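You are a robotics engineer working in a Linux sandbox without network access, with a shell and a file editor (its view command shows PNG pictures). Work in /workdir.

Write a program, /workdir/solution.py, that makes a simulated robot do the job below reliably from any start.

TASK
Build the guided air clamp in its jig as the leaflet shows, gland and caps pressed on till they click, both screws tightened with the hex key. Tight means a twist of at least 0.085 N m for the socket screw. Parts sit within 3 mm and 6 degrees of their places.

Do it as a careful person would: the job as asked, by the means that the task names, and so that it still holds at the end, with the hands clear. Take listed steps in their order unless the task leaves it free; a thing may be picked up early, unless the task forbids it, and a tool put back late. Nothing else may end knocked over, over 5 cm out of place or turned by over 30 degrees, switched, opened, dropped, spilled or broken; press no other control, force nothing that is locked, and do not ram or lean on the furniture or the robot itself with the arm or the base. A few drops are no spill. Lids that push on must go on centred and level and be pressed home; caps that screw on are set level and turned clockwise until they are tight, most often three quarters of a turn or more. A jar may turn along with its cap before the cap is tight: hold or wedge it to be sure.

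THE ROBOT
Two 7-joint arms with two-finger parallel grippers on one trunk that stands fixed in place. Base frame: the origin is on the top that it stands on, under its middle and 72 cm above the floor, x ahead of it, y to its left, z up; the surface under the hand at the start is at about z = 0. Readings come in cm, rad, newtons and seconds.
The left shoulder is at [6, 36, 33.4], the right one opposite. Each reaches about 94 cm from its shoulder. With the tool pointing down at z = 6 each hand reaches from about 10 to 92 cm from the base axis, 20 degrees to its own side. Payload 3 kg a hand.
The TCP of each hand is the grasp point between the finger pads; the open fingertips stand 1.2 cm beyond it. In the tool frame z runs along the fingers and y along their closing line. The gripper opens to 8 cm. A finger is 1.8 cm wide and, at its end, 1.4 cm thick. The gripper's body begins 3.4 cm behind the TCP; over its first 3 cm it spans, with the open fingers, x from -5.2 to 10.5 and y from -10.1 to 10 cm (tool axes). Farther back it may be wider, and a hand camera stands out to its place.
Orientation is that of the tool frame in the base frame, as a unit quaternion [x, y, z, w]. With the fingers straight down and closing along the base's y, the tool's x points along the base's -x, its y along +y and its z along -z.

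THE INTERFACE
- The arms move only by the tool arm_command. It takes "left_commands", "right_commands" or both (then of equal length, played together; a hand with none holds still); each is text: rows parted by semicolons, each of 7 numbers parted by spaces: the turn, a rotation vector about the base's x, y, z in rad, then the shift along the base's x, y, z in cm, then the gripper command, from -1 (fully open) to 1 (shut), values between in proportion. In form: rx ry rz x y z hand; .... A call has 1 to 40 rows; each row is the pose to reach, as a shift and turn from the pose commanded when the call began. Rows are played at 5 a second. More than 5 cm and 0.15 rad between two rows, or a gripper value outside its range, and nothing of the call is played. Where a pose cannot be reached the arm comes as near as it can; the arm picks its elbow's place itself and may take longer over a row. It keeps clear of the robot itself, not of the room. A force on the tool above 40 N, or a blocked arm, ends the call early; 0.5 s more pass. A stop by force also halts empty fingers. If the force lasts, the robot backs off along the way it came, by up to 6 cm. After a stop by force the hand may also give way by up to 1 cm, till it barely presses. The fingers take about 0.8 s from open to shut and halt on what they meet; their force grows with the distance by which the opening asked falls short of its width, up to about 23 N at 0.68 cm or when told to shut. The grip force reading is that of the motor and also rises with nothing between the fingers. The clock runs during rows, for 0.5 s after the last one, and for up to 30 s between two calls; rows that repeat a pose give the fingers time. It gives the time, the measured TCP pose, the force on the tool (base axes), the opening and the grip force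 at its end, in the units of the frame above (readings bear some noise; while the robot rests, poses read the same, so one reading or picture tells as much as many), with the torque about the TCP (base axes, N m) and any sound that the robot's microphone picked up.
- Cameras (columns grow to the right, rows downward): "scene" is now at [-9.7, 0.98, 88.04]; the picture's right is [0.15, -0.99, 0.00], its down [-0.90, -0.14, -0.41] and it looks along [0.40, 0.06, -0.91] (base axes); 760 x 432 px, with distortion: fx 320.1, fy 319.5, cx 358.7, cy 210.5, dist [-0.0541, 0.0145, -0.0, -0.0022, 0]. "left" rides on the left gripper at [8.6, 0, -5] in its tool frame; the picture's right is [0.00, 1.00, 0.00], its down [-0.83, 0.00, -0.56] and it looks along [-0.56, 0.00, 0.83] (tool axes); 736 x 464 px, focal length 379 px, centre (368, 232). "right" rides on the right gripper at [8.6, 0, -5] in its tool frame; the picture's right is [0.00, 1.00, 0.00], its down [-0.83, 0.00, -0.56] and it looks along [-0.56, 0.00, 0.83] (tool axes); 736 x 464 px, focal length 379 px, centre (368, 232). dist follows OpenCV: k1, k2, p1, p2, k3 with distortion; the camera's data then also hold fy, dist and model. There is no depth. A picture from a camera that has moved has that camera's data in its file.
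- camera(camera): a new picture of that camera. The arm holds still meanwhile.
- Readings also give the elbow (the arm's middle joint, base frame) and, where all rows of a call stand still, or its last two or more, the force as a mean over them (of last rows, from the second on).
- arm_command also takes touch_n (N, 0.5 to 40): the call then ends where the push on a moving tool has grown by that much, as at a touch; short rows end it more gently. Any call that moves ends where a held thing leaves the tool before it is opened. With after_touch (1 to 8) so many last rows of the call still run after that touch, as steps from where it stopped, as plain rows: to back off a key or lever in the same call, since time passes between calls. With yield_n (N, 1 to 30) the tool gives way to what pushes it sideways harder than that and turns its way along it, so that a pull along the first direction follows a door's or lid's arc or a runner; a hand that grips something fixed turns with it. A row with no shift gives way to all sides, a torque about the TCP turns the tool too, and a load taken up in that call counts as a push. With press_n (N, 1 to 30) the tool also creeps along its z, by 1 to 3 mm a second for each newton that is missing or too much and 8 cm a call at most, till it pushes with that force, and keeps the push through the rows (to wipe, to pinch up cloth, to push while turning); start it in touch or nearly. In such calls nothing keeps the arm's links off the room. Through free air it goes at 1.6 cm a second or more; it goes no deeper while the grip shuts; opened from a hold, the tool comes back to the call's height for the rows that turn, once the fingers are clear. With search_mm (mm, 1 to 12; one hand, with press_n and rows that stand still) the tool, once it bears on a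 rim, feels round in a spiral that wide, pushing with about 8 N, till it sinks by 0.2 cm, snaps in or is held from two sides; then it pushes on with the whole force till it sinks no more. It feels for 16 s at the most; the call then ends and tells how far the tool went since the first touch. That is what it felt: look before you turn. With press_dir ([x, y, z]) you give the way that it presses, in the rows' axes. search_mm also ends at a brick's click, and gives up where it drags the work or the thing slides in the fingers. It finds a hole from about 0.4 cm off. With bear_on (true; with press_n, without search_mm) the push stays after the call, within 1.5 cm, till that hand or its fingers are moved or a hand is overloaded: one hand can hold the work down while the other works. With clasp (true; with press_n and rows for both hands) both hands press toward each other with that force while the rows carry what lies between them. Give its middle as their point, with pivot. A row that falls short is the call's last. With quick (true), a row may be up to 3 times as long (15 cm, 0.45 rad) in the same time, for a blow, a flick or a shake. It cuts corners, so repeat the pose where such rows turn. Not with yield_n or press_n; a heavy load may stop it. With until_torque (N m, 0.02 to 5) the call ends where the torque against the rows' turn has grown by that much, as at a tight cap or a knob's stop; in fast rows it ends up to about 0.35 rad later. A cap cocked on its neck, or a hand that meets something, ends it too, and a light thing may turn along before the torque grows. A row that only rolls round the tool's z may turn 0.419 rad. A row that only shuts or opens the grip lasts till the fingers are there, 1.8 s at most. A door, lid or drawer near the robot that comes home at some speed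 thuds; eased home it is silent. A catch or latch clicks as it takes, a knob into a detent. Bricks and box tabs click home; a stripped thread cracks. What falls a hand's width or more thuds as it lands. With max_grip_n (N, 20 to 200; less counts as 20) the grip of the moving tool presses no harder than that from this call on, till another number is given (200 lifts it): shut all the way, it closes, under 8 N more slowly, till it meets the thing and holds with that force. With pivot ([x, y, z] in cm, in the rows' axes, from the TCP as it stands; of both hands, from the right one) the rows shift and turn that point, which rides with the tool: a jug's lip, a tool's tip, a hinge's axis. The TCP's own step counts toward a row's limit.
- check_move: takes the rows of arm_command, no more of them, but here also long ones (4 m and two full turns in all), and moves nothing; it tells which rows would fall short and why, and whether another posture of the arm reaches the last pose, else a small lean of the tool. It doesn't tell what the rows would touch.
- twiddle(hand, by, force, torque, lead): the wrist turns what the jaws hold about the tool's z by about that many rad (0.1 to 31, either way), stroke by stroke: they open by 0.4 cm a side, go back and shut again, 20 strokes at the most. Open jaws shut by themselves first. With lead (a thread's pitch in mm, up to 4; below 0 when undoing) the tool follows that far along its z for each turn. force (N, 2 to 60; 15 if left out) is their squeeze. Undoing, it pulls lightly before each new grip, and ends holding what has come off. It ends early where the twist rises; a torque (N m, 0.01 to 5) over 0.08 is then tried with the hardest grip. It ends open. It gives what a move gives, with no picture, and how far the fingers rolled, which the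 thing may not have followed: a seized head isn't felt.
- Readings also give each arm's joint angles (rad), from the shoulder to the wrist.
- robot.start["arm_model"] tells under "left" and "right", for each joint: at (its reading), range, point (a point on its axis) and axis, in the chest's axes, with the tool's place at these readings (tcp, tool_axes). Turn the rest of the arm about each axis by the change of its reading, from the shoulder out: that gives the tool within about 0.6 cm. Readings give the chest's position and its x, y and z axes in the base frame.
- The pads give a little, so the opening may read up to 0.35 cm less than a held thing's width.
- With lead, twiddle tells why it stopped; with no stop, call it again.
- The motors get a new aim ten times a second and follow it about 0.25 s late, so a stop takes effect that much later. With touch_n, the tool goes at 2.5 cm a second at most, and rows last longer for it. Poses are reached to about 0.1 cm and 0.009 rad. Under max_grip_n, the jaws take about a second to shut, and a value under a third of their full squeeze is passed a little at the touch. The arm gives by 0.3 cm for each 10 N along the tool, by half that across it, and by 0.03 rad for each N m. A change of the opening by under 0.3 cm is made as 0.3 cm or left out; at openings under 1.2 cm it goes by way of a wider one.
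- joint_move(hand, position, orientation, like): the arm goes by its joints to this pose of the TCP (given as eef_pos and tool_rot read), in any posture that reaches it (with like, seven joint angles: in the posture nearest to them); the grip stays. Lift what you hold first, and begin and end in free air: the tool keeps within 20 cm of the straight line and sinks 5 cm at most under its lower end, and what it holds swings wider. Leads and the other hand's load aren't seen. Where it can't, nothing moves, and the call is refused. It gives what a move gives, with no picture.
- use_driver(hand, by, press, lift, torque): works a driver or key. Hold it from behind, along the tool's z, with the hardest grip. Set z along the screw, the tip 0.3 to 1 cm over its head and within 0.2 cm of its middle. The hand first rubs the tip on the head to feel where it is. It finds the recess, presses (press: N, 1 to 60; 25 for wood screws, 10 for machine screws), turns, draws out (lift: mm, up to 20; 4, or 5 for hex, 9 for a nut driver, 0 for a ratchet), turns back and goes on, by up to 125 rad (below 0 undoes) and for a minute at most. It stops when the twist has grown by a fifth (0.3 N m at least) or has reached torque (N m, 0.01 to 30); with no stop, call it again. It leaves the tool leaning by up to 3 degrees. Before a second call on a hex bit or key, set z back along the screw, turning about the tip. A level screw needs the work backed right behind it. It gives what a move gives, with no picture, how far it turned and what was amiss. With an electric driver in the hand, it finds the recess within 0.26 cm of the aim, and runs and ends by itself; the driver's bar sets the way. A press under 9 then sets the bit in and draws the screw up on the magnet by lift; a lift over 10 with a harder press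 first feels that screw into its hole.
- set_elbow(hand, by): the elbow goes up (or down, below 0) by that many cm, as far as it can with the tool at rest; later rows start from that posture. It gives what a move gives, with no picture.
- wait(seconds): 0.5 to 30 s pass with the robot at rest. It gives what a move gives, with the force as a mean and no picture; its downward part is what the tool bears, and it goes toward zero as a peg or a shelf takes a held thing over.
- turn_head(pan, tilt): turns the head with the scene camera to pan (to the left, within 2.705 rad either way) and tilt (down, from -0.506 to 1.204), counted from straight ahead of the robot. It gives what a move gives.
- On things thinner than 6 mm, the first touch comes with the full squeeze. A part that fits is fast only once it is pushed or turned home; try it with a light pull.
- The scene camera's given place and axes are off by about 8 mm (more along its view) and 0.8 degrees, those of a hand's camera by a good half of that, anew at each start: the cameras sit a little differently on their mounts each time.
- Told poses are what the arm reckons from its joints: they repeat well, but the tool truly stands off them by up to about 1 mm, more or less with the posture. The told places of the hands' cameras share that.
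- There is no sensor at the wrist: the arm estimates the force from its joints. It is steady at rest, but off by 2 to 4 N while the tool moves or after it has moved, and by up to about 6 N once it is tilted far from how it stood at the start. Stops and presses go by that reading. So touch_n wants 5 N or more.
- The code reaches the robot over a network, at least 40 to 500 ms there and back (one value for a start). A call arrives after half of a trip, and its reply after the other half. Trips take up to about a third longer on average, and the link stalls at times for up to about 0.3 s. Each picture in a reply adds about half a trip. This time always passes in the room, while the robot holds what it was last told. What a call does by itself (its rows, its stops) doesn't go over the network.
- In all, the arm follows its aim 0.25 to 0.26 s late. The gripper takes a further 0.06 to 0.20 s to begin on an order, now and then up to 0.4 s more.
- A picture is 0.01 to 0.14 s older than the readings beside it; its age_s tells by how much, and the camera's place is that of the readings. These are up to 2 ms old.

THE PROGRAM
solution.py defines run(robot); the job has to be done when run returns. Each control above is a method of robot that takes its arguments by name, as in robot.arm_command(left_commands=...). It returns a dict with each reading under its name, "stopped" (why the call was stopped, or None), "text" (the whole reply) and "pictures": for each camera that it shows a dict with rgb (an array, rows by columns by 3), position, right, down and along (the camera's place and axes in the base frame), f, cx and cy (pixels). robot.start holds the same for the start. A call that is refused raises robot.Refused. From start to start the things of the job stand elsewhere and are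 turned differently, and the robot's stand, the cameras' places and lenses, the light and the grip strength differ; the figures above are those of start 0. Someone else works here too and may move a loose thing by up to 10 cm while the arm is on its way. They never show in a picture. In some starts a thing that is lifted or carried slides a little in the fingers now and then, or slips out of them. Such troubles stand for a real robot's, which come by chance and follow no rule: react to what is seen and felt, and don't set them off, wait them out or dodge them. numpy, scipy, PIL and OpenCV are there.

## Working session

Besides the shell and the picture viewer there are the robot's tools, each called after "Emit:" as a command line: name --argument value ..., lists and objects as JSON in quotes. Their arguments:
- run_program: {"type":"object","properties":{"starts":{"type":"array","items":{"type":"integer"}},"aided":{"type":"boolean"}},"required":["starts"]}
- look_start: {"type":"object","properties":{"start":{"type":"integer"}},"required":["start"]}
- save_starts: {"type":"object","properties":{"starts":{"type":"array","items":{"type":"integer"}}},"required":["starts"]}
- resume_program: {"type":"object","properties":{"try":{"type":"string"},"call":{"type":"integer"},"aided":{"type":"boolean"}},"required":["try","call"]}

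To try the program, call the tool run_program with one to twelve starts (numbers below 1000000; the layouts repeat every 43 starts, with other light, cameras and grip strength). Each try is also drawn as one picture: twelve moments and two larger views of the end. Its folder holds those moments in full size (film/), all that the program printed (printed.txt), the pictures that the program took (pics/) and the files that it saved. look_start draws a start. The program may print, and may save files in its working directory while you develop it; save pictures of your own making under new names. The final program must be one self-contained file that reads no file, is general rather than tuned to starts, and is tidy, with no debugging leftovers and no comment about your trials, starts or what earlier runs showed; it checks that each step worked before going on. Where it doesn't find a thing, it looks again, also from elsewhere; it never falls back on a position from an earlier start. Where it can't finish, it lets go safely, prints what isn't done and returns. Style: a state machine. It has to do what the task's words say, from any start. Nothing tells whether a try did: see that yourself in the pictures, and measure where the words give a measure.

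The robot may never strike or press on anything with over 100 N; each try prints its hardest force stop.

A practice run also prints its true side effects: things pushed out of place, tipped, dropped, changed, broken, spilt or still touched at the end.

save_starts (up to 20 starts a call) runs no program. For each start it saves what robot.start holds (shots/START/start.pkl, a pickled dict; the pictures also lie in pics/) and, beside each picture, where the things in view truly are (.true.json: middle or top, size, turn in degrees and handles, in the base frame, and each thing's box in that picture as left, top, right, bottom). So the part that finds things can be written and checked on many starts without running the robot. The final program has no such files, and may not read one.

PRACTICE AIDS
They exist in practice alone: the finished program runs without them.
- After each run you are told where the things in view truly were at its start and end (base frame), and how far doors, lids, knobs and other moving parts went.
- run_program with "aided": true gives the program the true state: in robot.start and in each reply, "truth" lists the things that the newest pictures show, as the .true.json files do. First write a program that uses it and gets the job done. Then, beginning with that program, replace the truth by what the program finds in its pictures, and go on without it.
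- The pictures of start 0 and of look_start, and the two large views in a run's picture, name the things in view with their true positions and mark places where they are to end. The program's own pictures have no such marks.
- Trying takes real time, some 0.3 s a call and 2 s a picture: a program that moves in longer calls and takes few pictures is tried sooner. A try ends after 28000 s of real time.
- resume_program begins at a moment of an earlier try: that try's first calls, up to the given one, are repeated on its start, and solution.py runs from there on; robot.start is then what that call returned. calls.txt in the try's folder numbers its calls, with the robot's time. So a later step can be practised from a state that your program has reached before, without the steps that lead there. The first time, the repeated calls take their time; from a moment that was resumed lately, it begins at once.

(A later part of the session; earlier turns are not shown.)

```bash
cd /workdir && awk '/choose call 555/{on=1} on' runs/056_start26/log.txt | grep -v "roll \|stroke\|depth\|until_" | cut -c1-200 | head -95
```

```text
choose call 555 t=1245 key
   PLAN key left seat c0.6 tilt 0 from [ 43.97 -26.96   7.43] grip [ 0.   -0.   13.45] w 1.92
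grasp call 563 t=1266 
      sight v119 [-0.05 -0.07 -0.  ] [ 0.  -0.   0.2] 0.30/54
      sight v119 [-0.18  0.01 -0.  ] [ 0.   0.  17.8] 0.45/66
      [5 touch_=8] z=15.77 err [ 0.15 -0.03  1.12] f [-1.3, -1.2, 1.8] w 2.79 stopped in row 4 (left hand): the force on the tool changed   
back_off call 566 t=1273 
search call 567 t=1275 
   SEEK key [ 43.79 -26.95   7.42] -> (array([ 43.75, -27.06,   7.41]), 'tilt', 0, '') v123
choose call 576 t=1290 key
   PLAN key left seat c0.9 tilt 0 from [ 43.75 -27.06   7.41] grip [-0.   -0.   13.45] w 1.92
grasp call 579 t=1295 
      sight v125 [ 0.04 -0.21 -0.  ] [0.  0.  0.1] 0.65/54
      sight v125 [ 0.05 -0.23 -0.  ] [0. 0. 0.] 0.63/54
      [3 ] z=13.82 err [0.04 0.01 0.04] f [2.9, -0.4, 1.2] w 1.97   
aim_key call 587 t=1313 
      inspect v126 [ 0.03 -0.    0.01] [ 0.3 -0.9  0. ] 0.64/73
      inspect v126 [-0.17  0.01 -0.06] [ 0.3 -0.5  0.1] 0.66/74
      inspect v126 [0.1 0.  0.1] [ 0.  -1.5  0. ] 0.31/77
      inspect v126 [ 0.   -0.01 -0.02] [0.2 2.9 0. ] 0.54/72
      inspect v126 [-0.11 -0.01 -0.09] [ 0.3 -1.4  0. ] 0.55/76
      inspect v126 [0.05 0.02 0.11] [-0.1 -0.9  0. ] 0.30/86
      inspect v126 [-0.05 -0.01 -0.09] [0.1 2.9 0. ] 0.44/70
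      measure_work v126 [ 0.08 -0.07  0.01] [0.  0.  0.1] 0.85/692
      [11 touch_=5] z=20.08 err [-0.05 -0.04  1.43] f [-0.9, -0.6, -0.4] w 1.97 stopped in row 5 (left hand): the force on the tool changed   
      [9 touch_=5] z=20.02 err [-0.01  0.04  1.37] f [-0.8, -0.4, 0.6] w 1.97 stopped in row 4 (left hand): the force on the tool changed   
      [9 touch_=5] z=19.94 err [-0.01 -0.07  1.29] f [-1.7, 0.4, 0.0] w 1.97 stopped in row 4 (left hand): the force on the tool changed   
      [9 touch_=5] z=19.86 err [-0.04  0.02  1.21] f [-2.6, -0.4, -0.2] w 1.97 stopped in row 5 (left hand): the force on the tool changed   
      [10 touch_=5] z=19.80 err [-0.05  0.02  1.15] f [-0.3, -0.7, 1.4] w 1.97 stopped in row 6 (left hand): the force on the tool changed   
aim_key call 623 t=1406 
      inspect v127 [-0.09  0.04  0.06] [-0.1 -0.9  0.1] 0.79/66
      inspect v127 [-0.19  0.03 -0.12] [-0.2 -0.7  0. ] 0.70/67
      inspect v127 [-0.02  0.05  0.14] [-0.2 -2.4  0.1] 0.47/68
      inspect v127 [-0.09  0.04 -0.01] [-0.2  2.5  0.1] 0.65/65
      inspect v127 [0.04 0.02 0.04] [-0.2 -0.3  0. ] 0.41/69
      inspect v127 [0.04 0.02 0.08] [-0.2 -0.5  0. ] 0.23/83
      inspect v127 [0.11 0.01 0.06] [-0.   3.5  0. ] 0.34/70
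      measure_work v127 [ 0.08 -0.02 -0.01] [ 0.  -0.  -0.2] 0.81/648
      [10 touch_=5] z=19.73 err [-0.04 -0.03  1.04] f [0.0, -1.5, 0.5] w 1.97 stopped in row 7 (left hand): the force on the tool changed   
      [10 touch_=5] z=19.57 err [-0.02  0.01  0.88] f [-1.6, -1.7, 1.4] w 1.97 stopped in row 7 (left hand): the force on the tool changed   
      [10 touch_=5] z=19.47 err [-0.05 -0.03  0.78] f [-0.2, 1.1, -0.9] w 1.97 stopped in row 8 (left hand): the force on the tool changed   
      [10 touch_=5] z=19.36 err [-0.07 -0.01  0.67] f [-0.1, -1.2, -0.6] w 1.97 stopped in row 9 (left hand): the force on the tool changed   
next_with_key call 654 t=1487 
aim_key call 655 t=1488 
      inspect v128 [ 0.05  0.   -0.01] [-0.  -0.8  0. ] 0.85/68
      measure_work v128 [ 0.04  0.   -0.01] [ 0.  -0.  -0.2] 0.87/595
      [11 touch_=5] z=20.03 err [-0.02 -0.05  1.36] f [-0.5, -1.0, 0.9] w 1.97 stopped in row 6 (left hand): the force on the tool changed   
      [9 touch_=5] z=19.92 err [-0.03  0.09  1.25] f [-0.3, -0.1, 0.0] w 1.97 stopped in row 5 (left hand): the force on the tool changed   
      [9 touch_=5] z=19.85 err [0.04 0.1  1.18] f [-0.4, -0.4, 1.6] w 1.97 stopped in row 5 (left hand): the force on the tool changed   
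      [9 touch_=5] z=19.65 err [-0.02 -0.03  0.98] f [-1.2, -0.1, 0.4] w 1.97 stopped in row 6 (left hand): the force on the tool changed   
      [9 touch_=5] z=19.59 err [-0.02 -0.03  0.92] f [0.1, -0.1, 1.3] w 1.97 stopped in row 6 (left hand): the force on the tool changed   
      [9 touch_=5] z=19.52 err [0.01 0.03 0.85] f [-0.5, -0.1, 0.0] w 1.97 stopped in row 7 (left hand): the force on the tool changed   
      [9 touch_=5] z=19.46 err [-0.    0.04  0.79] f [-0.6, -1.6, 0.2] w 1.97 stopped in row 7 (left hand): the force on the tool changed   
      [10 touch_=5] z=19.43 err [-0.01  0.01  0.76] f [-0.7, 0.2, 0.5] w 1.97 stopped in row 7 (left hand): the force on the tool changed   
      [9 touch_=5] z=19.27 err [-0.08  0.02  0.6 ] f [-1.6, 0.6, -0.2] w 1.97 stopped in row 8 (left hand): the force on the tool changed   
next_with_key call 717 t=1658 
insert call 720 t=1664 
      inspect v129 [-0.2   0.01 -0.17] [0.2 0.4 0. ] 0.92/66
      measure_work v129 [-0.02 -0.01 -0.03] [ 0. -0. -0.] 0.85/179
      [13 touch_=6.0] z=18.25 err [ 0.03 -0.03  1.16] f [-0.4, -0.2, -0.1] w 1.97 stopped in row 8 (left hand): the force on the tool changed   
      height 4.56
      [10 press_=10 search=3] z=18.18 err [-0.27 -0.1  -0.07] f [1.2, -1.8, 5.7] w 1.97   
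      [10 press_=10 search=3] z=18.00 err [ 0.16 -0.18 -0.18] f [0.3, 1.0, 7.4] w 1.97   
      [3 ] z=20.30 err [-0.11  0.07 -0.49] f [-0.9, 0.5, -0.6] w 1.97   
insert call 727 t=1709 
      inspect v130 [ 0.02  0.03 -0.  ] [-0.1  0.9  0.1] 0.44/66
      inspect v130 [-0.12  0.01 -0.14] [-0.2  1.2 -0. ] 0.48/66
      inspect v130 [0.01 0.03 0.01] [-0.1 -4.7  0.1] 0.44/66
      inspect v130 [-0.09  0.01 -0.11] [-0.3 -0.5 -0.1] 0.77/64
      inspect v130 [-0.24  0.02 -0.31] [-0.2  1.4  0. ] 0.48/64
      inspect v130 [0.12 0.02 0.07] [-0.1  1.1  0.1] 0.41/85
      inspect v130 [-0.23  0.02 -0.26] [-0.2  4.  -0. ] 0.89/62
      measure_work v130 [ 0.   -0.02 -0.03] [ 0. -0. -0.] 0.88/181
      [13 touch_=6.0] z=18.12 err [-0.02 -0.06  0.96] f [1.0, -1.2, 0.6] w 1.97 stopped in row 9 (left hand): the force on the tool changed   
      height 4.36
      [10 press_=10 search=3] z=18.02 err [-0.19  0.   -0.1 ] f [1.3, -0.4, 7.5] w 1.97   
      [10 press_=10 search=3] z=17.90 err [-0.31 -0.13 -0.12] f [1.6, -1.3, 7.1] w 1.97   
      [3 ] z=20.33 err [-0.14  0.15 -0.53] f [-0.8, -0.1, -2.3] w 1.97   
insert call 734 t=1752 
      inspect v131 [-0.08 -0.01 -0.11] [0.3 0.9 0.1] 0.63/62
      inspect v131 [-0.19 -0.01 -0.21] [0.3 1.  0.1] 0.63/62
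      inspect v131 [ 0.01 -0.   -0.06] [0.1 0.8 0. ] 0.41/66
      inspect v131 [-0.09 -0.   -0.14] [0.4 4.4 0.1] 0.78/60
      inspect v131 [-0.01 -0.01 -0.01] [ 0.3 -0.8  0.1] 0.56/61
      inspect v131 [-0.05  0.01 -0.07] [-0.1  1.1  0. ] 0.42/66
      inspect v131 [-0.01 -0.01  0.01] [0.2 4.4 0.1] 0.39/56
      measure_work v131 [ 0.   -0.03 -0.03] [ 0.  -0.  -0.1] 0.90/176
      [13 touch_=6.0] z=17.91 err [-0.   -0.03  0.85] f [-0.2, -0.9, 0.9] w 1.97 stopped in row 8 (left hand): the force on the tool changed   
      height 4.25
      [10 press_=10 search=3] z=17.77 err [-0.14 -0.2  -0.14] f [3.5, -0.6, 6.2] w 1.97   
      [10 press_=10 search=3] z=17.50 err [-0.11 -0.09 -0.27] f [1.7, 0.4, 5.7] w 1.97   
      [3 ] z=20.22 err [-0.14  0.11 -0.55] f [-0.5, 0.5, -1.1] w 1.97   
PRINT Trouble: the key does not go in.
back_off call 741 t=1795 
put_back call 742 t=1797 
```

```bash
cd /workdir && wc -c src/*.py && cat src/k_job.py
```

```text
  1508 src/a_geom.py
  5820 src/b_shape.py
  6337 src/c_view.py
  4058 src/d_parts.py
  3508 src/e_kin.py
  4564 src/f_room.py
 17174 src/g_plan.py
  5277 src/h_arm.py
 11737 src/i_find.py
 15363 src/j_room.py
 25712 src/k_job.py
  6028 src/x_dev.py
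  8579 src/x_exp.py
  2257 src/x_test_arm.py
117922 total


# ----------------------------------------------------------------- the job

class Step:
    """A part, the place in the body's frame where it is let go, and the length of its way in."""

    def __init__(self, kind, seat, lead, clicks=False, falls=0.0):
        self.kind, self.seat, self.lead, self.clicks, self.falls = kind, upright(*seat), lead, clicks, falls
        self.name = "fit the " + kind
        self.tries = 0


class Tightening:
    """A screw to tighten, at its place in the body's frame."""

    def __init__(self, x):
        self.kind, self.name, self.tries = "key", "tighten a screw", 0
        self.head = upright(x, -2, 5.85)


def leaflet_steps():
    stow = Step("key", (0, 0, SOCKET), 4.6)
    stow.name = "put the key back"
    return ([Step("body", (0, 0, 0), 1.2), Step("piston", (0, 1.3, 0.8), 5.2), Step("ring", (0, 1.3, 5.8), 5.4, falls=3.7),
             Step("gland", (0, 1.3, 5.1), 6.2, clicks=True)]
            + [Step("bush", (x, 1.3, 4.4), 1.6) for x in (3, -3)]
            + [Step("rod", (x, 1.3, 0.8), 6.1) for x in (3, -3)]
            + [Step("plate", (0, 1.3, 9), 2.2)]
            + [Step("cap", (x, 1.3, 10.2), 1.0, clicks=True) for x in (0, 3, -3)]
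            + [Step("seal", (0, -2, 2.1), 0.9), Step("block", (0, -2, 2.8), 0.4)]
            + [Step("screw", (x, -2, 3.3), 1.3, falls=1.25) for x in (3, -3)]
            + [Tightening(x) for x in (3, -3)] + [stow])


BODY_IN_JIG = upright(0, -0.3, 0.8)
TIGHT_TIP = 5.25  # the key's tip is below this height on the body once a screw is down
TIGHT_TWIST = 0.25  # N m; well over what is asked, as the reading is noisy
STROKE = 5 * np.pi / 3
DABS = [(ahead, side) for sides in ((0,), (0.18, -0.18)) for ahead in (0, 0.2, -0.2, 0.4, -0.4) for side in sides]
MAX_TRIES = 10


class Job:
    """The state machine: each state does its piece of work and returns the next state."""

    def __init__(self, robot):
        self.robot, self.room = robot, Room(robot)
        self.steps = leaflet_steps()
        self.lost = []  # kinds to look for, each with its last known place
        self.plan = None
        self.misses = 0
        self.home = False  # whether the part in hand has been felt to go all the way in

    @property
    def step(self):
        return self.steps[0]

    @property
    def arm(self):
        return self.room.active

    @property
    def wanted(self):
        return [thing for thing in self.room.all(self.step.kind) if not thing.fitted]

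    @property
    def base(self):
        """The thing that the step's part goes into, and the frame of its seat."""
        if self.step.kind == "key" and isinstance(self.step, Step):
            holder = self.room.all("key holder")[0]
            return holder, holder.pose
        jig = self.room.all("jig")[0]
        return jig if self.step.kind == "body" else self.room.all("body")[0], jig.pose @ BODY_IN_JIG

    def run(self, state):
        while state:
            try:
                state = state()
            except Dropped:
                state = self.note_drop
            except (Trouble, self.robot.Refused, ValueError, IndexError) as trouble:
                print("Trouble: %s." % trouble)
                self.step.tries += 1
                state = None if state == self.give_up else self.back_off if self.step.tries < MAX_TRIES else self.give_up

    # Taking stock

    def survey(self):
        room = self.room
        for arm in room.arms:
            arm.move(raised(arm.pose, max(0, 38 - arm.pose[2, 3])))
        for height in (42, 50):
            views = room.overview(height)
            room.table = table_outline(views)
            leaflet = room.add("leaflet", find_leaflet(views, room.things, room.table)[1])
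            matches = room.finder("jig", views).search()
            if matches and matches[0][0] > 0.5:
                break
            room.things.remove(leaflet)
        else:
            return self.give_up
        jig = room.add("jig", upright(*matches[0][1][:2, 3], 0, wrap(yaw_of(matches[0][1]) + np.pi / 2, np.pi) - np.pi / 2))
        for arm in room.arms[::-1]:
            close = room.views_of_jig(arm, jig)
            arm.mount, pose, share = calibrate(close, jig.pose)
            jig.pose = pose if share > 0.6 else jig.pose
            views += close
            for view in views:
                if view.side == arm.side:
                    view.pose = view.told @ arm.mount
        leaflet.pose = room.finder("leaflet", views[:8], leaflet).climb(leaflet.pose, 0.5, (0, 1, 5))[1]
        for kind in room.take_stock(views):
            if not room.seek(kind, jig.middle, views, 12):
                self.lost.append((kind, jig.middle))
        for rack in room.all("rod rack"):
            for x in (-3, 3):
                room.add("rod", rack.pose @ upright(x, 0, SOCKET))
        return self.choose

    def lose(self, things):
        for thing in things:
            self.room.things.remove(thing)
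            self.lost.append((thing.kind, thing.middle))
        return self.search

    def search(self):
        """Looks for what has been moved or has fallen."""
        self.lost = [(kind, near) for kind, near in self.lost if not self.room.seek(kind, near)]
        return self.choose

    def note_drop(self):
        arm, plan = self.arm, self.plan
        thing, arm.held = arm.held, None
        print("The %s slipped out of the fingers." % thing.kind)
        thing.pose = upright(*arm.load[:2, 3])
        if plan.seated and isinstance(self.step, Step) and np.hypot(*(arm.load - plan.place.part)[:2, 3]) < 2:
            self.let_go(-self.base[1][:3, 1])
            return self.check_seat
        self.lose([thing])
        return self.back_off

    def back_off(self):
        """Takes the hand up out of the way."""
        arm = self.arm
        if not arm.held and arm.width < 1:
            arm.grip(min(8, arm.opening + 0.8))
        height = HOVER - arm.load[2, 3] if arm.held else 22 - arm.pose[2, 3]
        if height > 1:
            arm.rise(height)
        return self.put_back if arm.held else self.search

    # Fetching a part

    def choose(self):
        if not self.steps:
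            return self.finish
        self.step.tries += 1
        if not self.wanted or self.step.tries > MAX_TRIES:
            return self.give_up
        if isinstance(self.step, Tightening) and not self.wanted[0].standing:
            self.steps.insert(0, leaflet_steps()[-1])
        return self.plan_move

    def plan_move(self):
        step = self.step
        seat = self.base[1] @ (raised(step.head, 0.6) if isinstance(step, Tightening) else step.seat)
        self.plan = Planner(self.room).toward(self.wanted, seat)
        return self.approach if self.plan else self.give_up

    def approach(self):
        """Goes over the part; a cramped place for it is first tried with the empty hand."""
        room, arm, thing = self.room, self.plan.arm, self.plan.thing
        arm.width = self.plan.grip.opening
        for stance in [self.plan.place] * bool(self.plan.place.cramped) + [self.plan.pick]:
            if not room.travel(arm, stance.hover, stance.above) or not arm.reaches(stance.tool):
                arm.shunned.append(stance.tool)
                return self.plan_move
        near = [other for other in room.things if other.kind in SITES and not other.fitted
                and np.linalg.norm(other.middle - thing.middle) < 18]
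        moved = room.gone(arm.look(), near)
        return self.lose(moved) if moved else self.grasp if arm.width else self.drag

    def drag(self):
        """Draws a part that the fingers cannot get round into the open."""
        arm, plan = self.arm, self.plan
        way = (plan.place.tool - plan.pick.tool)[:3, 3]
        if arm.move(raised(plan.pick.tool, 1), touch_n=8):
            arm.feel(raised(plan.pick.tool, -0.6), 5)
            arm.play([shifted(arm.pose, way * k / 20 - UP * 0.2) for k in range(21)], touch_n=20)
        self.lose([plan.thing])
        return self.back_off

    def sight(self, thing):
        """Fits the thing in a new picture; tells whether it is there."""
        view = self.room.screen(self.arm.look(), thing)
        fits = [fit_edges([view], thing.kind, thing.pose)]
        if fits[0][1] < 0.7:
            fits.append(fit_edges([view], thing.kind, thing.pose, (24, 16, 12, 8, 6, 4, 3, 2, 1.5), 0.6))
        pose, share = max(fits, key=lambda fit: fit[1])
        if share > 0.45:
            thing.pose = pose
        return share > 0.45

    def grasp(self):
        arm, grip, thing = self.arm, self.plan.grip, self.plan.thing
        thing.pose = self.plan.pick.part
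        tips = carried(self.plan.pick.tool[None], grip.fingers)[0, :, 2].min()
        top = apply(thing.pose, np.vstack(thing.shape.corners))[:, 2].max()
        if not arm.move(raised(self.plan.pick.tool, max(2.0, top - tips + 1))) or not self.sight(thing):
            self.lose([thing])
            return self.back_off
        if grip.width > 7:
            self.straddle(thing, grip)
        else:
            tool = thing.pose @ grip.tool
            arm.move(raised(tool, 0.8), touch_n=8) and arm.feel(tool, 8, 0.2)
            if np.linalg.norm(arm.pose[:3, 3] - tool[:3, 3]) > 0.3:
                arm.shunned.append(tool)
                self.lose([thing])
                return self.back_off
        arm.grip(0)
        if not grip.width - 0.4 < arm.opening < (grip.opening - 0.1 if grip.spare else grip.width + 0.2):
            self.lose([thing])
            return self.back_off
        arm.held, arm.in_hand = thing, inverse(arm.pose) @ thing.pose
        arm.in_hand[1, 3] = inverse(grip.tool)[1, 3]
        self.misses, self.home = 0, False
        return self.lift

    def straddle(self, thing, grip):
        """Gets the open fingers round a part as long as they are wide: one tip goes down first and nudges it along,
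        then the other is pushed past its far end."""
        arm = self.arm

        def leaning(slide, height, angle=0.035):
            tip = np.array([4 * side, 0, 0.08])
            rotation = turn([0, angle * side, 0])
            return thing.pose @ frame(tip - rotation @ tip + (slide * side, 0, height), rotation) @ grip.tool

        for side in (1, -1) * 2:
            arm.move(leaning(0.25, 0.9))
            arm.play([leaning(0.25, 0.65)] + [leaning(0.25 - 0.1 * k, 0.42) for k in (0, 0, 1, 2, 3)]
                     + [leaning(-0.05 - 0.03 * k, 0.42 - 0.05 * k) for k in range(1, 9)], touch_n=25)
            for force in (0, 16, 32):
                if force:
                    arm.feel(raised(arm.pose, -2), force, 0.1)
                if arm.pose[2, 3] < leaning(0, 0.17)[2, 3]:
                    arm.move(leaning(-0.29, 0, 0))
                    thing.pose = thing.pose @ frame((-0.29 * side, 0, 0))
                    return
            arm.move(leaning(0, 2.5, 0))
            if not self.sight(thing):
                break
        self.lose([thing])
        raise Trouble("the fingers do not go round the %s" % thing.kind)

    def lift(self):
        arm = self.arm
        if not arm.rise(self.plan.pick.hover[2, 3] - arm.pose[2, 3]):
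            raise Trouble("the %s does not come free" % arm.held.kind)
        return self.carry

    def carry(self):
        arm, place = self.arm, self.plan.place
        if not self.room.travel(arm, place.hover, place.above) or not arm.reaches(place.tool):
            arm.shunned.append(place.tool)
            raise Trouble("the %s arm does not get there with the %s" % (arm.side, arm.held.kind))
        if not self.plan.seated:
            return self.set_down
        return self.aim_key if isinstance(self.step, Tightening) else self.insert

    # Putting a part down

    def put_back(self):
        """Takes the held part back to where it came from."""
        self.plan = Plan(self.arm.held, self.plan.pick, self.plan.pick, False)
        return self.carry

    def lower(self, part, lead, beyond=0.35):
        """Feels the held part down to a pose by a way in of that length; returns how high above it the part stays."""
        arm, deep = self.arm, lead > 1.8
        goal = arm.holding_at(part)
        if arm.move(raised(goal, lead + 0.3)) and (not deep or arm.feel(raised(goal, lead - 1.2))):
            arm.feel(raised(goal, -beyond), 6 + 2 * deep, 0.1 + 0.1 * deep)
        return arm.load[2, 3] - part[2, 3]

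    def work_in(self, part, lead, slack):
        """Lowers the held part into a hole, feeling round for it where it catches; tells whether it went in."""
        self.lower(part, lead)
        for _ in range(2):
            if self.arm.load[2, 3] - part[2, 3] > slack:
                self.arm.press(10, search_mm=3)
        return self.arm.load[2, 3] - part[2, 3] < slack

    def dab_in(self, part, lead):
        """A slim part swivels in the fingers if its tip is dragged, so its hole is sought by dabbing."""
        arm = self.arm
        across = unit(arm.pose[:3, 1] * (1, 1, 0))
        for ahead, side in DABS:
            aim = shifted(part, ahead * np.cross(UP, across) + side * across)
            if self.lower(aim, lead, 0) < lead - 0.35:
                arm.feel(arm.holding_at(aim), 10)
                return arm.load[2, 3] - part[2, 3] < 0.32 + self.step.falls
            arm.move(raised(arm.pose, part[2, 3] + lead + 0.3 - arm.load[2, 3]))
        return False

    def set_down(self):
        arm, thing, part = self.arm, self.arm.held, self.plan.place.part
        depth = floor_at(part[:3, 3], self.room.others(thing)) - part[2, 3]
        arm.move(arm.holding_at(raised(part, max(0.8, depth) + 1.7)))
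        self.inspect(arm.look())
        if depth > 1.5:
            self.work_in(part, depth, 0.6)
        else:
            self.lower(part, 0.8)
        thing.pose = shifted(arm.load, UP * (part[2, 3] - arm.load[2, 3]))
        self.let_go(-arm.pose[:3, 2] * (1, 1, 0), topple=thing.on_edge)
        there = self.sight(thing)
        arm.rise(self.plan.place.hover[2, 3] - arm.pose[2, 3])
        return self.choose if there else self.lose([thing])

    def let_go(self, away, topple=False):
        """Opens and goes up, slantwise to lay a part over; fingers that cannot open wider than the part slide off it."""
        arm = self.arm
        arm.held = None
        arm.grip(self.plan.grip.opening)
        if self.plan.grip.width > 7:
            arm.feel(shifted(arm.pose, unit(away) * 2.6), 15, 0.15)
            arm.move(shifted(arm.pose, unit(away) * 1.4 + UP * 2))
        elif topple:
            arm.feel(shifted(arm.pose, arm.pose[:3, 1] * 4 + UP * 3), 10, 0.2)
        else:
            arm.rise(3)

    # Fitting a part

    def inspect(self, view):
        """Measures how the part sits in the fingers, where it may have slid or turned."""
        arm = self.arm
        arm.held.pose = arm.load
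        self.room.screen(view, arm.held)
        down = view.tool[2, :3] * (-1, 0, -1)
        fits, expected = [], 0
        swivel = 0.008 if arm.held.kind == "rod" else 0.05  # the streaks on chrome feign a lean
        for slide, pitch in ((0, 0), (0.3, 0), (0, 0.1), (0, -0.1), (0.65, 0), (0.3, 0.2), (0.3, -0.2)):
            start = frame(down * slide, turn([0, pitch, 0])) @ arm.in_hand
            values, share, count = align(
                lambda change: [(view, arm.held.shape, view.tool @ frame(change[:3], turn(change[3:])) @ start, view.pose)],
                [0.15, 0.03, 0.15, 0.005, swivel, 0.005], (8, 6, 4, 3, 2, 1.5, 1.5))
            expected = expected or max(count, 30)
            fits.append((share * min(1, count / expected) - 0.13 * bool(fits), frame(values[:3], turn(values[3:])) @ start))
            if share > 0.8:
                break
        share, pose = max(fits, key=lambda fit: fit[0])
        if share > 0.4:
            arm.in_hand = pose

    def measure_work(self, view):
        """The small move that takes the work from where it is thought to be to where the view shows it."""
        arm, (base, _) = self.arm, self.base
        fitted = [thing for thing in self.room.others(base) if thing.fitted and base.kind == "body"]
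        shape, middle, fits = base.shape, UP * base.shape.height, []
        for thing in fitted:
            shape = shape.joined(thing.shape, apply(inverse(base.pose), thing.pose[:3, 3]))
        if arm.held:
            arm.held.pose = arm.load
        self.room.screen(view, base, *fitted)
        for reaches in ((6, 4, 3, 2, 1.5, 1.5), (16, 12, 8, 6, 4, 3, 2, 1.5)):
            fits.append(align(lambda change: [(view, shape, nudge(base.pose, change, middle), view.pose)],
                              [0.15, 0.15, 0.08, 0.003, 0.003, 0.015], reaches))
            if fits[-1][1] > 0.65:
                break
        values, share, _ = max(fits, key=lambda fit: fit[1])
        return nudge(base.pose, values * (share > 0.4), middle) @ inverse(base.pose)

    def insert(self):
        arm, step, part = self.arm, self.step, self.plan.place.part
        beside_tower = step.kind in ("seal", "block")
        over = shifted(part, UP * 2.5 - 4 * self.base[1][:3, 1]) if beside_tower else raised(part, step.lead + 1.1)
        if not arm.move(arm.holding_at(over)):
            raise Trouble("something is in the way of the %s" % step.kind)
        view = arm.look()
        self.inspect(view)
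        part = self.measure_work(view) @ part
        if step.kind in ROUNDS:
            part = spun(part, yaw_of(inverse(part) @ arm.load))
        if beside_tower:
            arm.move(arm.holding_at(raised(part, 2.5)))
        arm.sounds.clear()
        slim = step.kind in ("screw", "rod")
        if self.dab_in(part, step.lead) if slim else self.work_in(part, step.lead, 0.6 if step.clicks else 0.32):
            return self.click if step.clicks else self.release
        self.misses += 1
        arm.rise(part[2, 3] + step.lead + 2.5 - arm.load[2, 3])
        if self.misses >= 3:
            raise Trouble("the %s does not go in" % step.kind)
        return self.insert

    def click(self):
        for force in (28, 30):
            self.arm.press(force)
            if "snap" in "".join(self.arm.sounds):
                return self.release
        return self.press_with_fingertips

    def press_with_fingertips(self):
        """Lets the part go and presses on its top: on a cap's middle, or on both sides of the piston rod."""
        arm, step, thing = self.arm, self.step, self.arm.held
        part = arm.load
        self.let_go(UP)
        arm.grip(1.3 if step.kind == "gland" else 0)
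        tips = carried(arm.pose[None], self.plan.grip.fingers)[0]
        tips = tips[tips[:, 2] < tips[:, 2].min() + 0.1, :3].mean(0)
        arm.move(shifted(arm.pose, apply(part, UP * thing.shape.height) + UP * 0.5 - tips))
        arm.press(30, 15)
        arm.rise(3)
        self.home = "snap" in "".join(arm.sounds)
        return self.check_seat

    def release(self):
        self.home = True
        self.let_go(-self.base[1][:3, 1])
        return self.check_seat

    def seen_in_seat(self, view, thing):
        """How high over its seat the view shows the part; None if it does not show it there."""
        if view is None:
            return None
        seat = self.measure_work(view) @ thing.pose
        if thing.kind == "ring":
            # It lies in the bore's shade, where only its redness tells it from the metal round it.
            inner, outer = (view.redness(apply(seat, circle(0, 0, diameter, 3.9)[0])) for diameter in (2.0, 3.3))
            return 0.0 if inner > outer + 0.17 else None
        self.room.screen(view, thing)
        fits = []
        for height in (0, 0.5):
            start = raised(seat, height)
            values, share, count = align(lambda change: [(view, thing.shape, shifted(start, change), view.pose)],
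                                         [0.08, 0.08, 0.15], (6, 4, 3, 2, 1.5))
            fits.append((share * (count > 25) - 0.2 * height, height + values[2]))
        share, height = max(fits)
        return height if share > 0.5 else None

    def check_seat(self):
        """Looks whether the part is in its seat, if need be a second time from above."""
        room, arm, step, thing = self.room, self.arm, self.step, self.plan.thing
        thing.pose = raised(self.plan.place.part, -step.falls)
        height = None if step.kind == "ring" else self.seen_in_seat(arm.look(), thing)
        arm.rise(self.plan.place.hover[2, 3] - arm.pose[2, 3])
        if height is None:
            aside = -self.base[1][:2, 1] * 6 * (step.kind != "ring")
            height = self.seen_in_seat(room.look_at(thing.middle, aside, 29), thing)
        if height is None:
            if not self.home:
                return self.lose([thing])
            room.things.remove(thing)
            if room.seek(thing.kind, thing.middle, looks=3):
                return self.choose
            room.things.append(thing)
        elif not self.home and (height > 0.3 or step.clicks):
            thing.pose = raised(thing.pose, height)
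            return self.choose
        thing.fitted = step.kind != "key"
        self.steps.pop(0)
        return self.choose

    # Tightening

    def aim_key(self):
        """Measures key and work from in front of the tower, then brings the key's tip over the screw's head."""
        arm, (_, body) = self.arm, self.base
        arm.move(arm.holding_at(upright(*apply(body @ self.step.head, (0, -7, 1.6)), yaw_of(arm.load))))
        facing = yaw_of(body) - np.pi / 2 - yaw_of(arm.pose)
        middle = arm.free_turn - STROKE / 2
        self.roll(middle + np.clip(wrap(facing - middle), -STROKE / 2, STROKE / 2))
        view = arm.look()
        self.inspect(view)
        # The camera hardly sees a lean of the key toward it, so after each miss the tip is sought elsewhere.
        arm.in_hand[0, 3] += (0, 0.2, -0.2, 0.4, -0.4)[self.misses % 5]
        body = self.measure_work(view) @ body
        self.floor, self.head, self.depths = body[2, 3], (body @ self.step.head)[:3, 3], []
        for height in (1.6, 0.6):
            arm.move(arm.holding_at(upright(*(self.head + UP * height), yaw_of(arm.load))))
        return self.stroke

    def roll(self, angle, pace=0.4, **options):
        """Turns the key about the upright line through its tip."""
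        arm = self.arm
        for step in (pace, 0.145):
            shares = np.linspace(0, 1, int(np.ceil(abs(angle) / step)) + 1)[1:]
            poses = [nudge(arm.pose, np.r_[0, 0, 0, UP * angle * share], arm.in_hand[:3, 3]) for share in shares]
            try:
                return arm.play(poses + poses[-1:] * (not options), **options) if poses else True
            except self.robot.Refused:
                continue
        raise Trouble("the wrist does not turn")

    def draw_out(self):
        """Eases the key within the socket's play and lifts it out."""
        arm = self.arm
        for ease in (0.14, -0.07, 0.14, -0.21):
            self.roll(ease, 0.07)
            if arm.feel(raised(arm.pose, self.head[2] + 0.55 - arm.load[2, 3]), 8, 0.25) \
                    or arm.load[2, 3] > self.head[2] + 0.3:
                return
        raise Trouble("the key sticks in the screw")

    def stroke(self):
        """Turns the wrist back, sets the key into the socket and turns it as far as the wrist or the screw goes."""
        arm = self.arm
        self.roll(arm.free_turn)
        idle, loaded, yaw = [arm.twist], -np.inf, yaw_of(arm.load)
        arm.move(arm.holding_at(upright(*self.head[:2], arm.load[2, 3], yaw)))
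        idle.append(arm.twist)
        arm.feel(arm.holding_at(upright(*self.head[:2], self.head[2] - 1.4, yaw)), 5, 0.2)
        free = self.roll(-STROKE, 0.22, press_n=6, until_torque=0.4)
        self.depths.append(arm.load[2, 3] - self.floor)
        for _ in range(8 if not free and self.depths[-1] < TIGHT_TIP else 0):
            if loaded - np.mean(idle) < TIGHT_TWIST + 0.1:
                self.roll(-0.03)
                loaded = arm.twist
        self.draw_out()
        if loaded - np.mean(idle + [arm.twist]) > TIGHT_TWIST:
            screw = min(self.room.all("screw"), key=lambda thing: np.linalg.norm(thing.middle - self.head))
            screw.pose = raised(screw.pose, -0.65)
            self.steps.pop(0)
            return self.next_with_key
        if len(self.depths) > 3 and min(self.depths[-3:]) > min(self.depths[:-3]) - 0.04 \
                or len(self.depths) > 1 and min(self.depths) > 5.7:
            self.misses += 1
            if self.misses > 5:
                raise Trouble("the key does not drive the screw")
            arm.rise(1.5)
            return self.aim_key
        return self.stroke

    def next_with_key(self):
        arm, pick = self.arm, self.plan.pick
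        self.misses = 0
        if isinstance(self.step, Tightening):
            arm.rise(1.5)
            return self.aim_key
        arm.rise(HOVER - arm.load[2, 3])
        self.plan = Plan(arm.held, pick, pick, True)
        return self.carry

    # Ending

    def finish(self):
        print("The clamp is built, both screws are tight and the key is back in its holder.")

    def give_up(self):
        """Sets down what the hand holds, where it came from if the arm gets there, and lifts the hand."""
        arm = self.arm
        print("Not done: %s." % ", ".join(step.name for step in self.steps))
        if arm.held:
            pick = self.plan.pick
            arm.rise(max(0, HOVER - arm.load[2, 3]))
            self.room.travel(arm, pick.hover, pick.above)
            arm.feel(raised(arm.pose, -arm.load[2, 3] - 1), 6, 0.6)
            arm.held = None
            arm.grip(min(8, arm.opening + 1))
        arm.rise(max(0, 26 - arm.pose[2, 3]))


def run(robot):
    job = Job(robot)
    job.run(job.survey)
```

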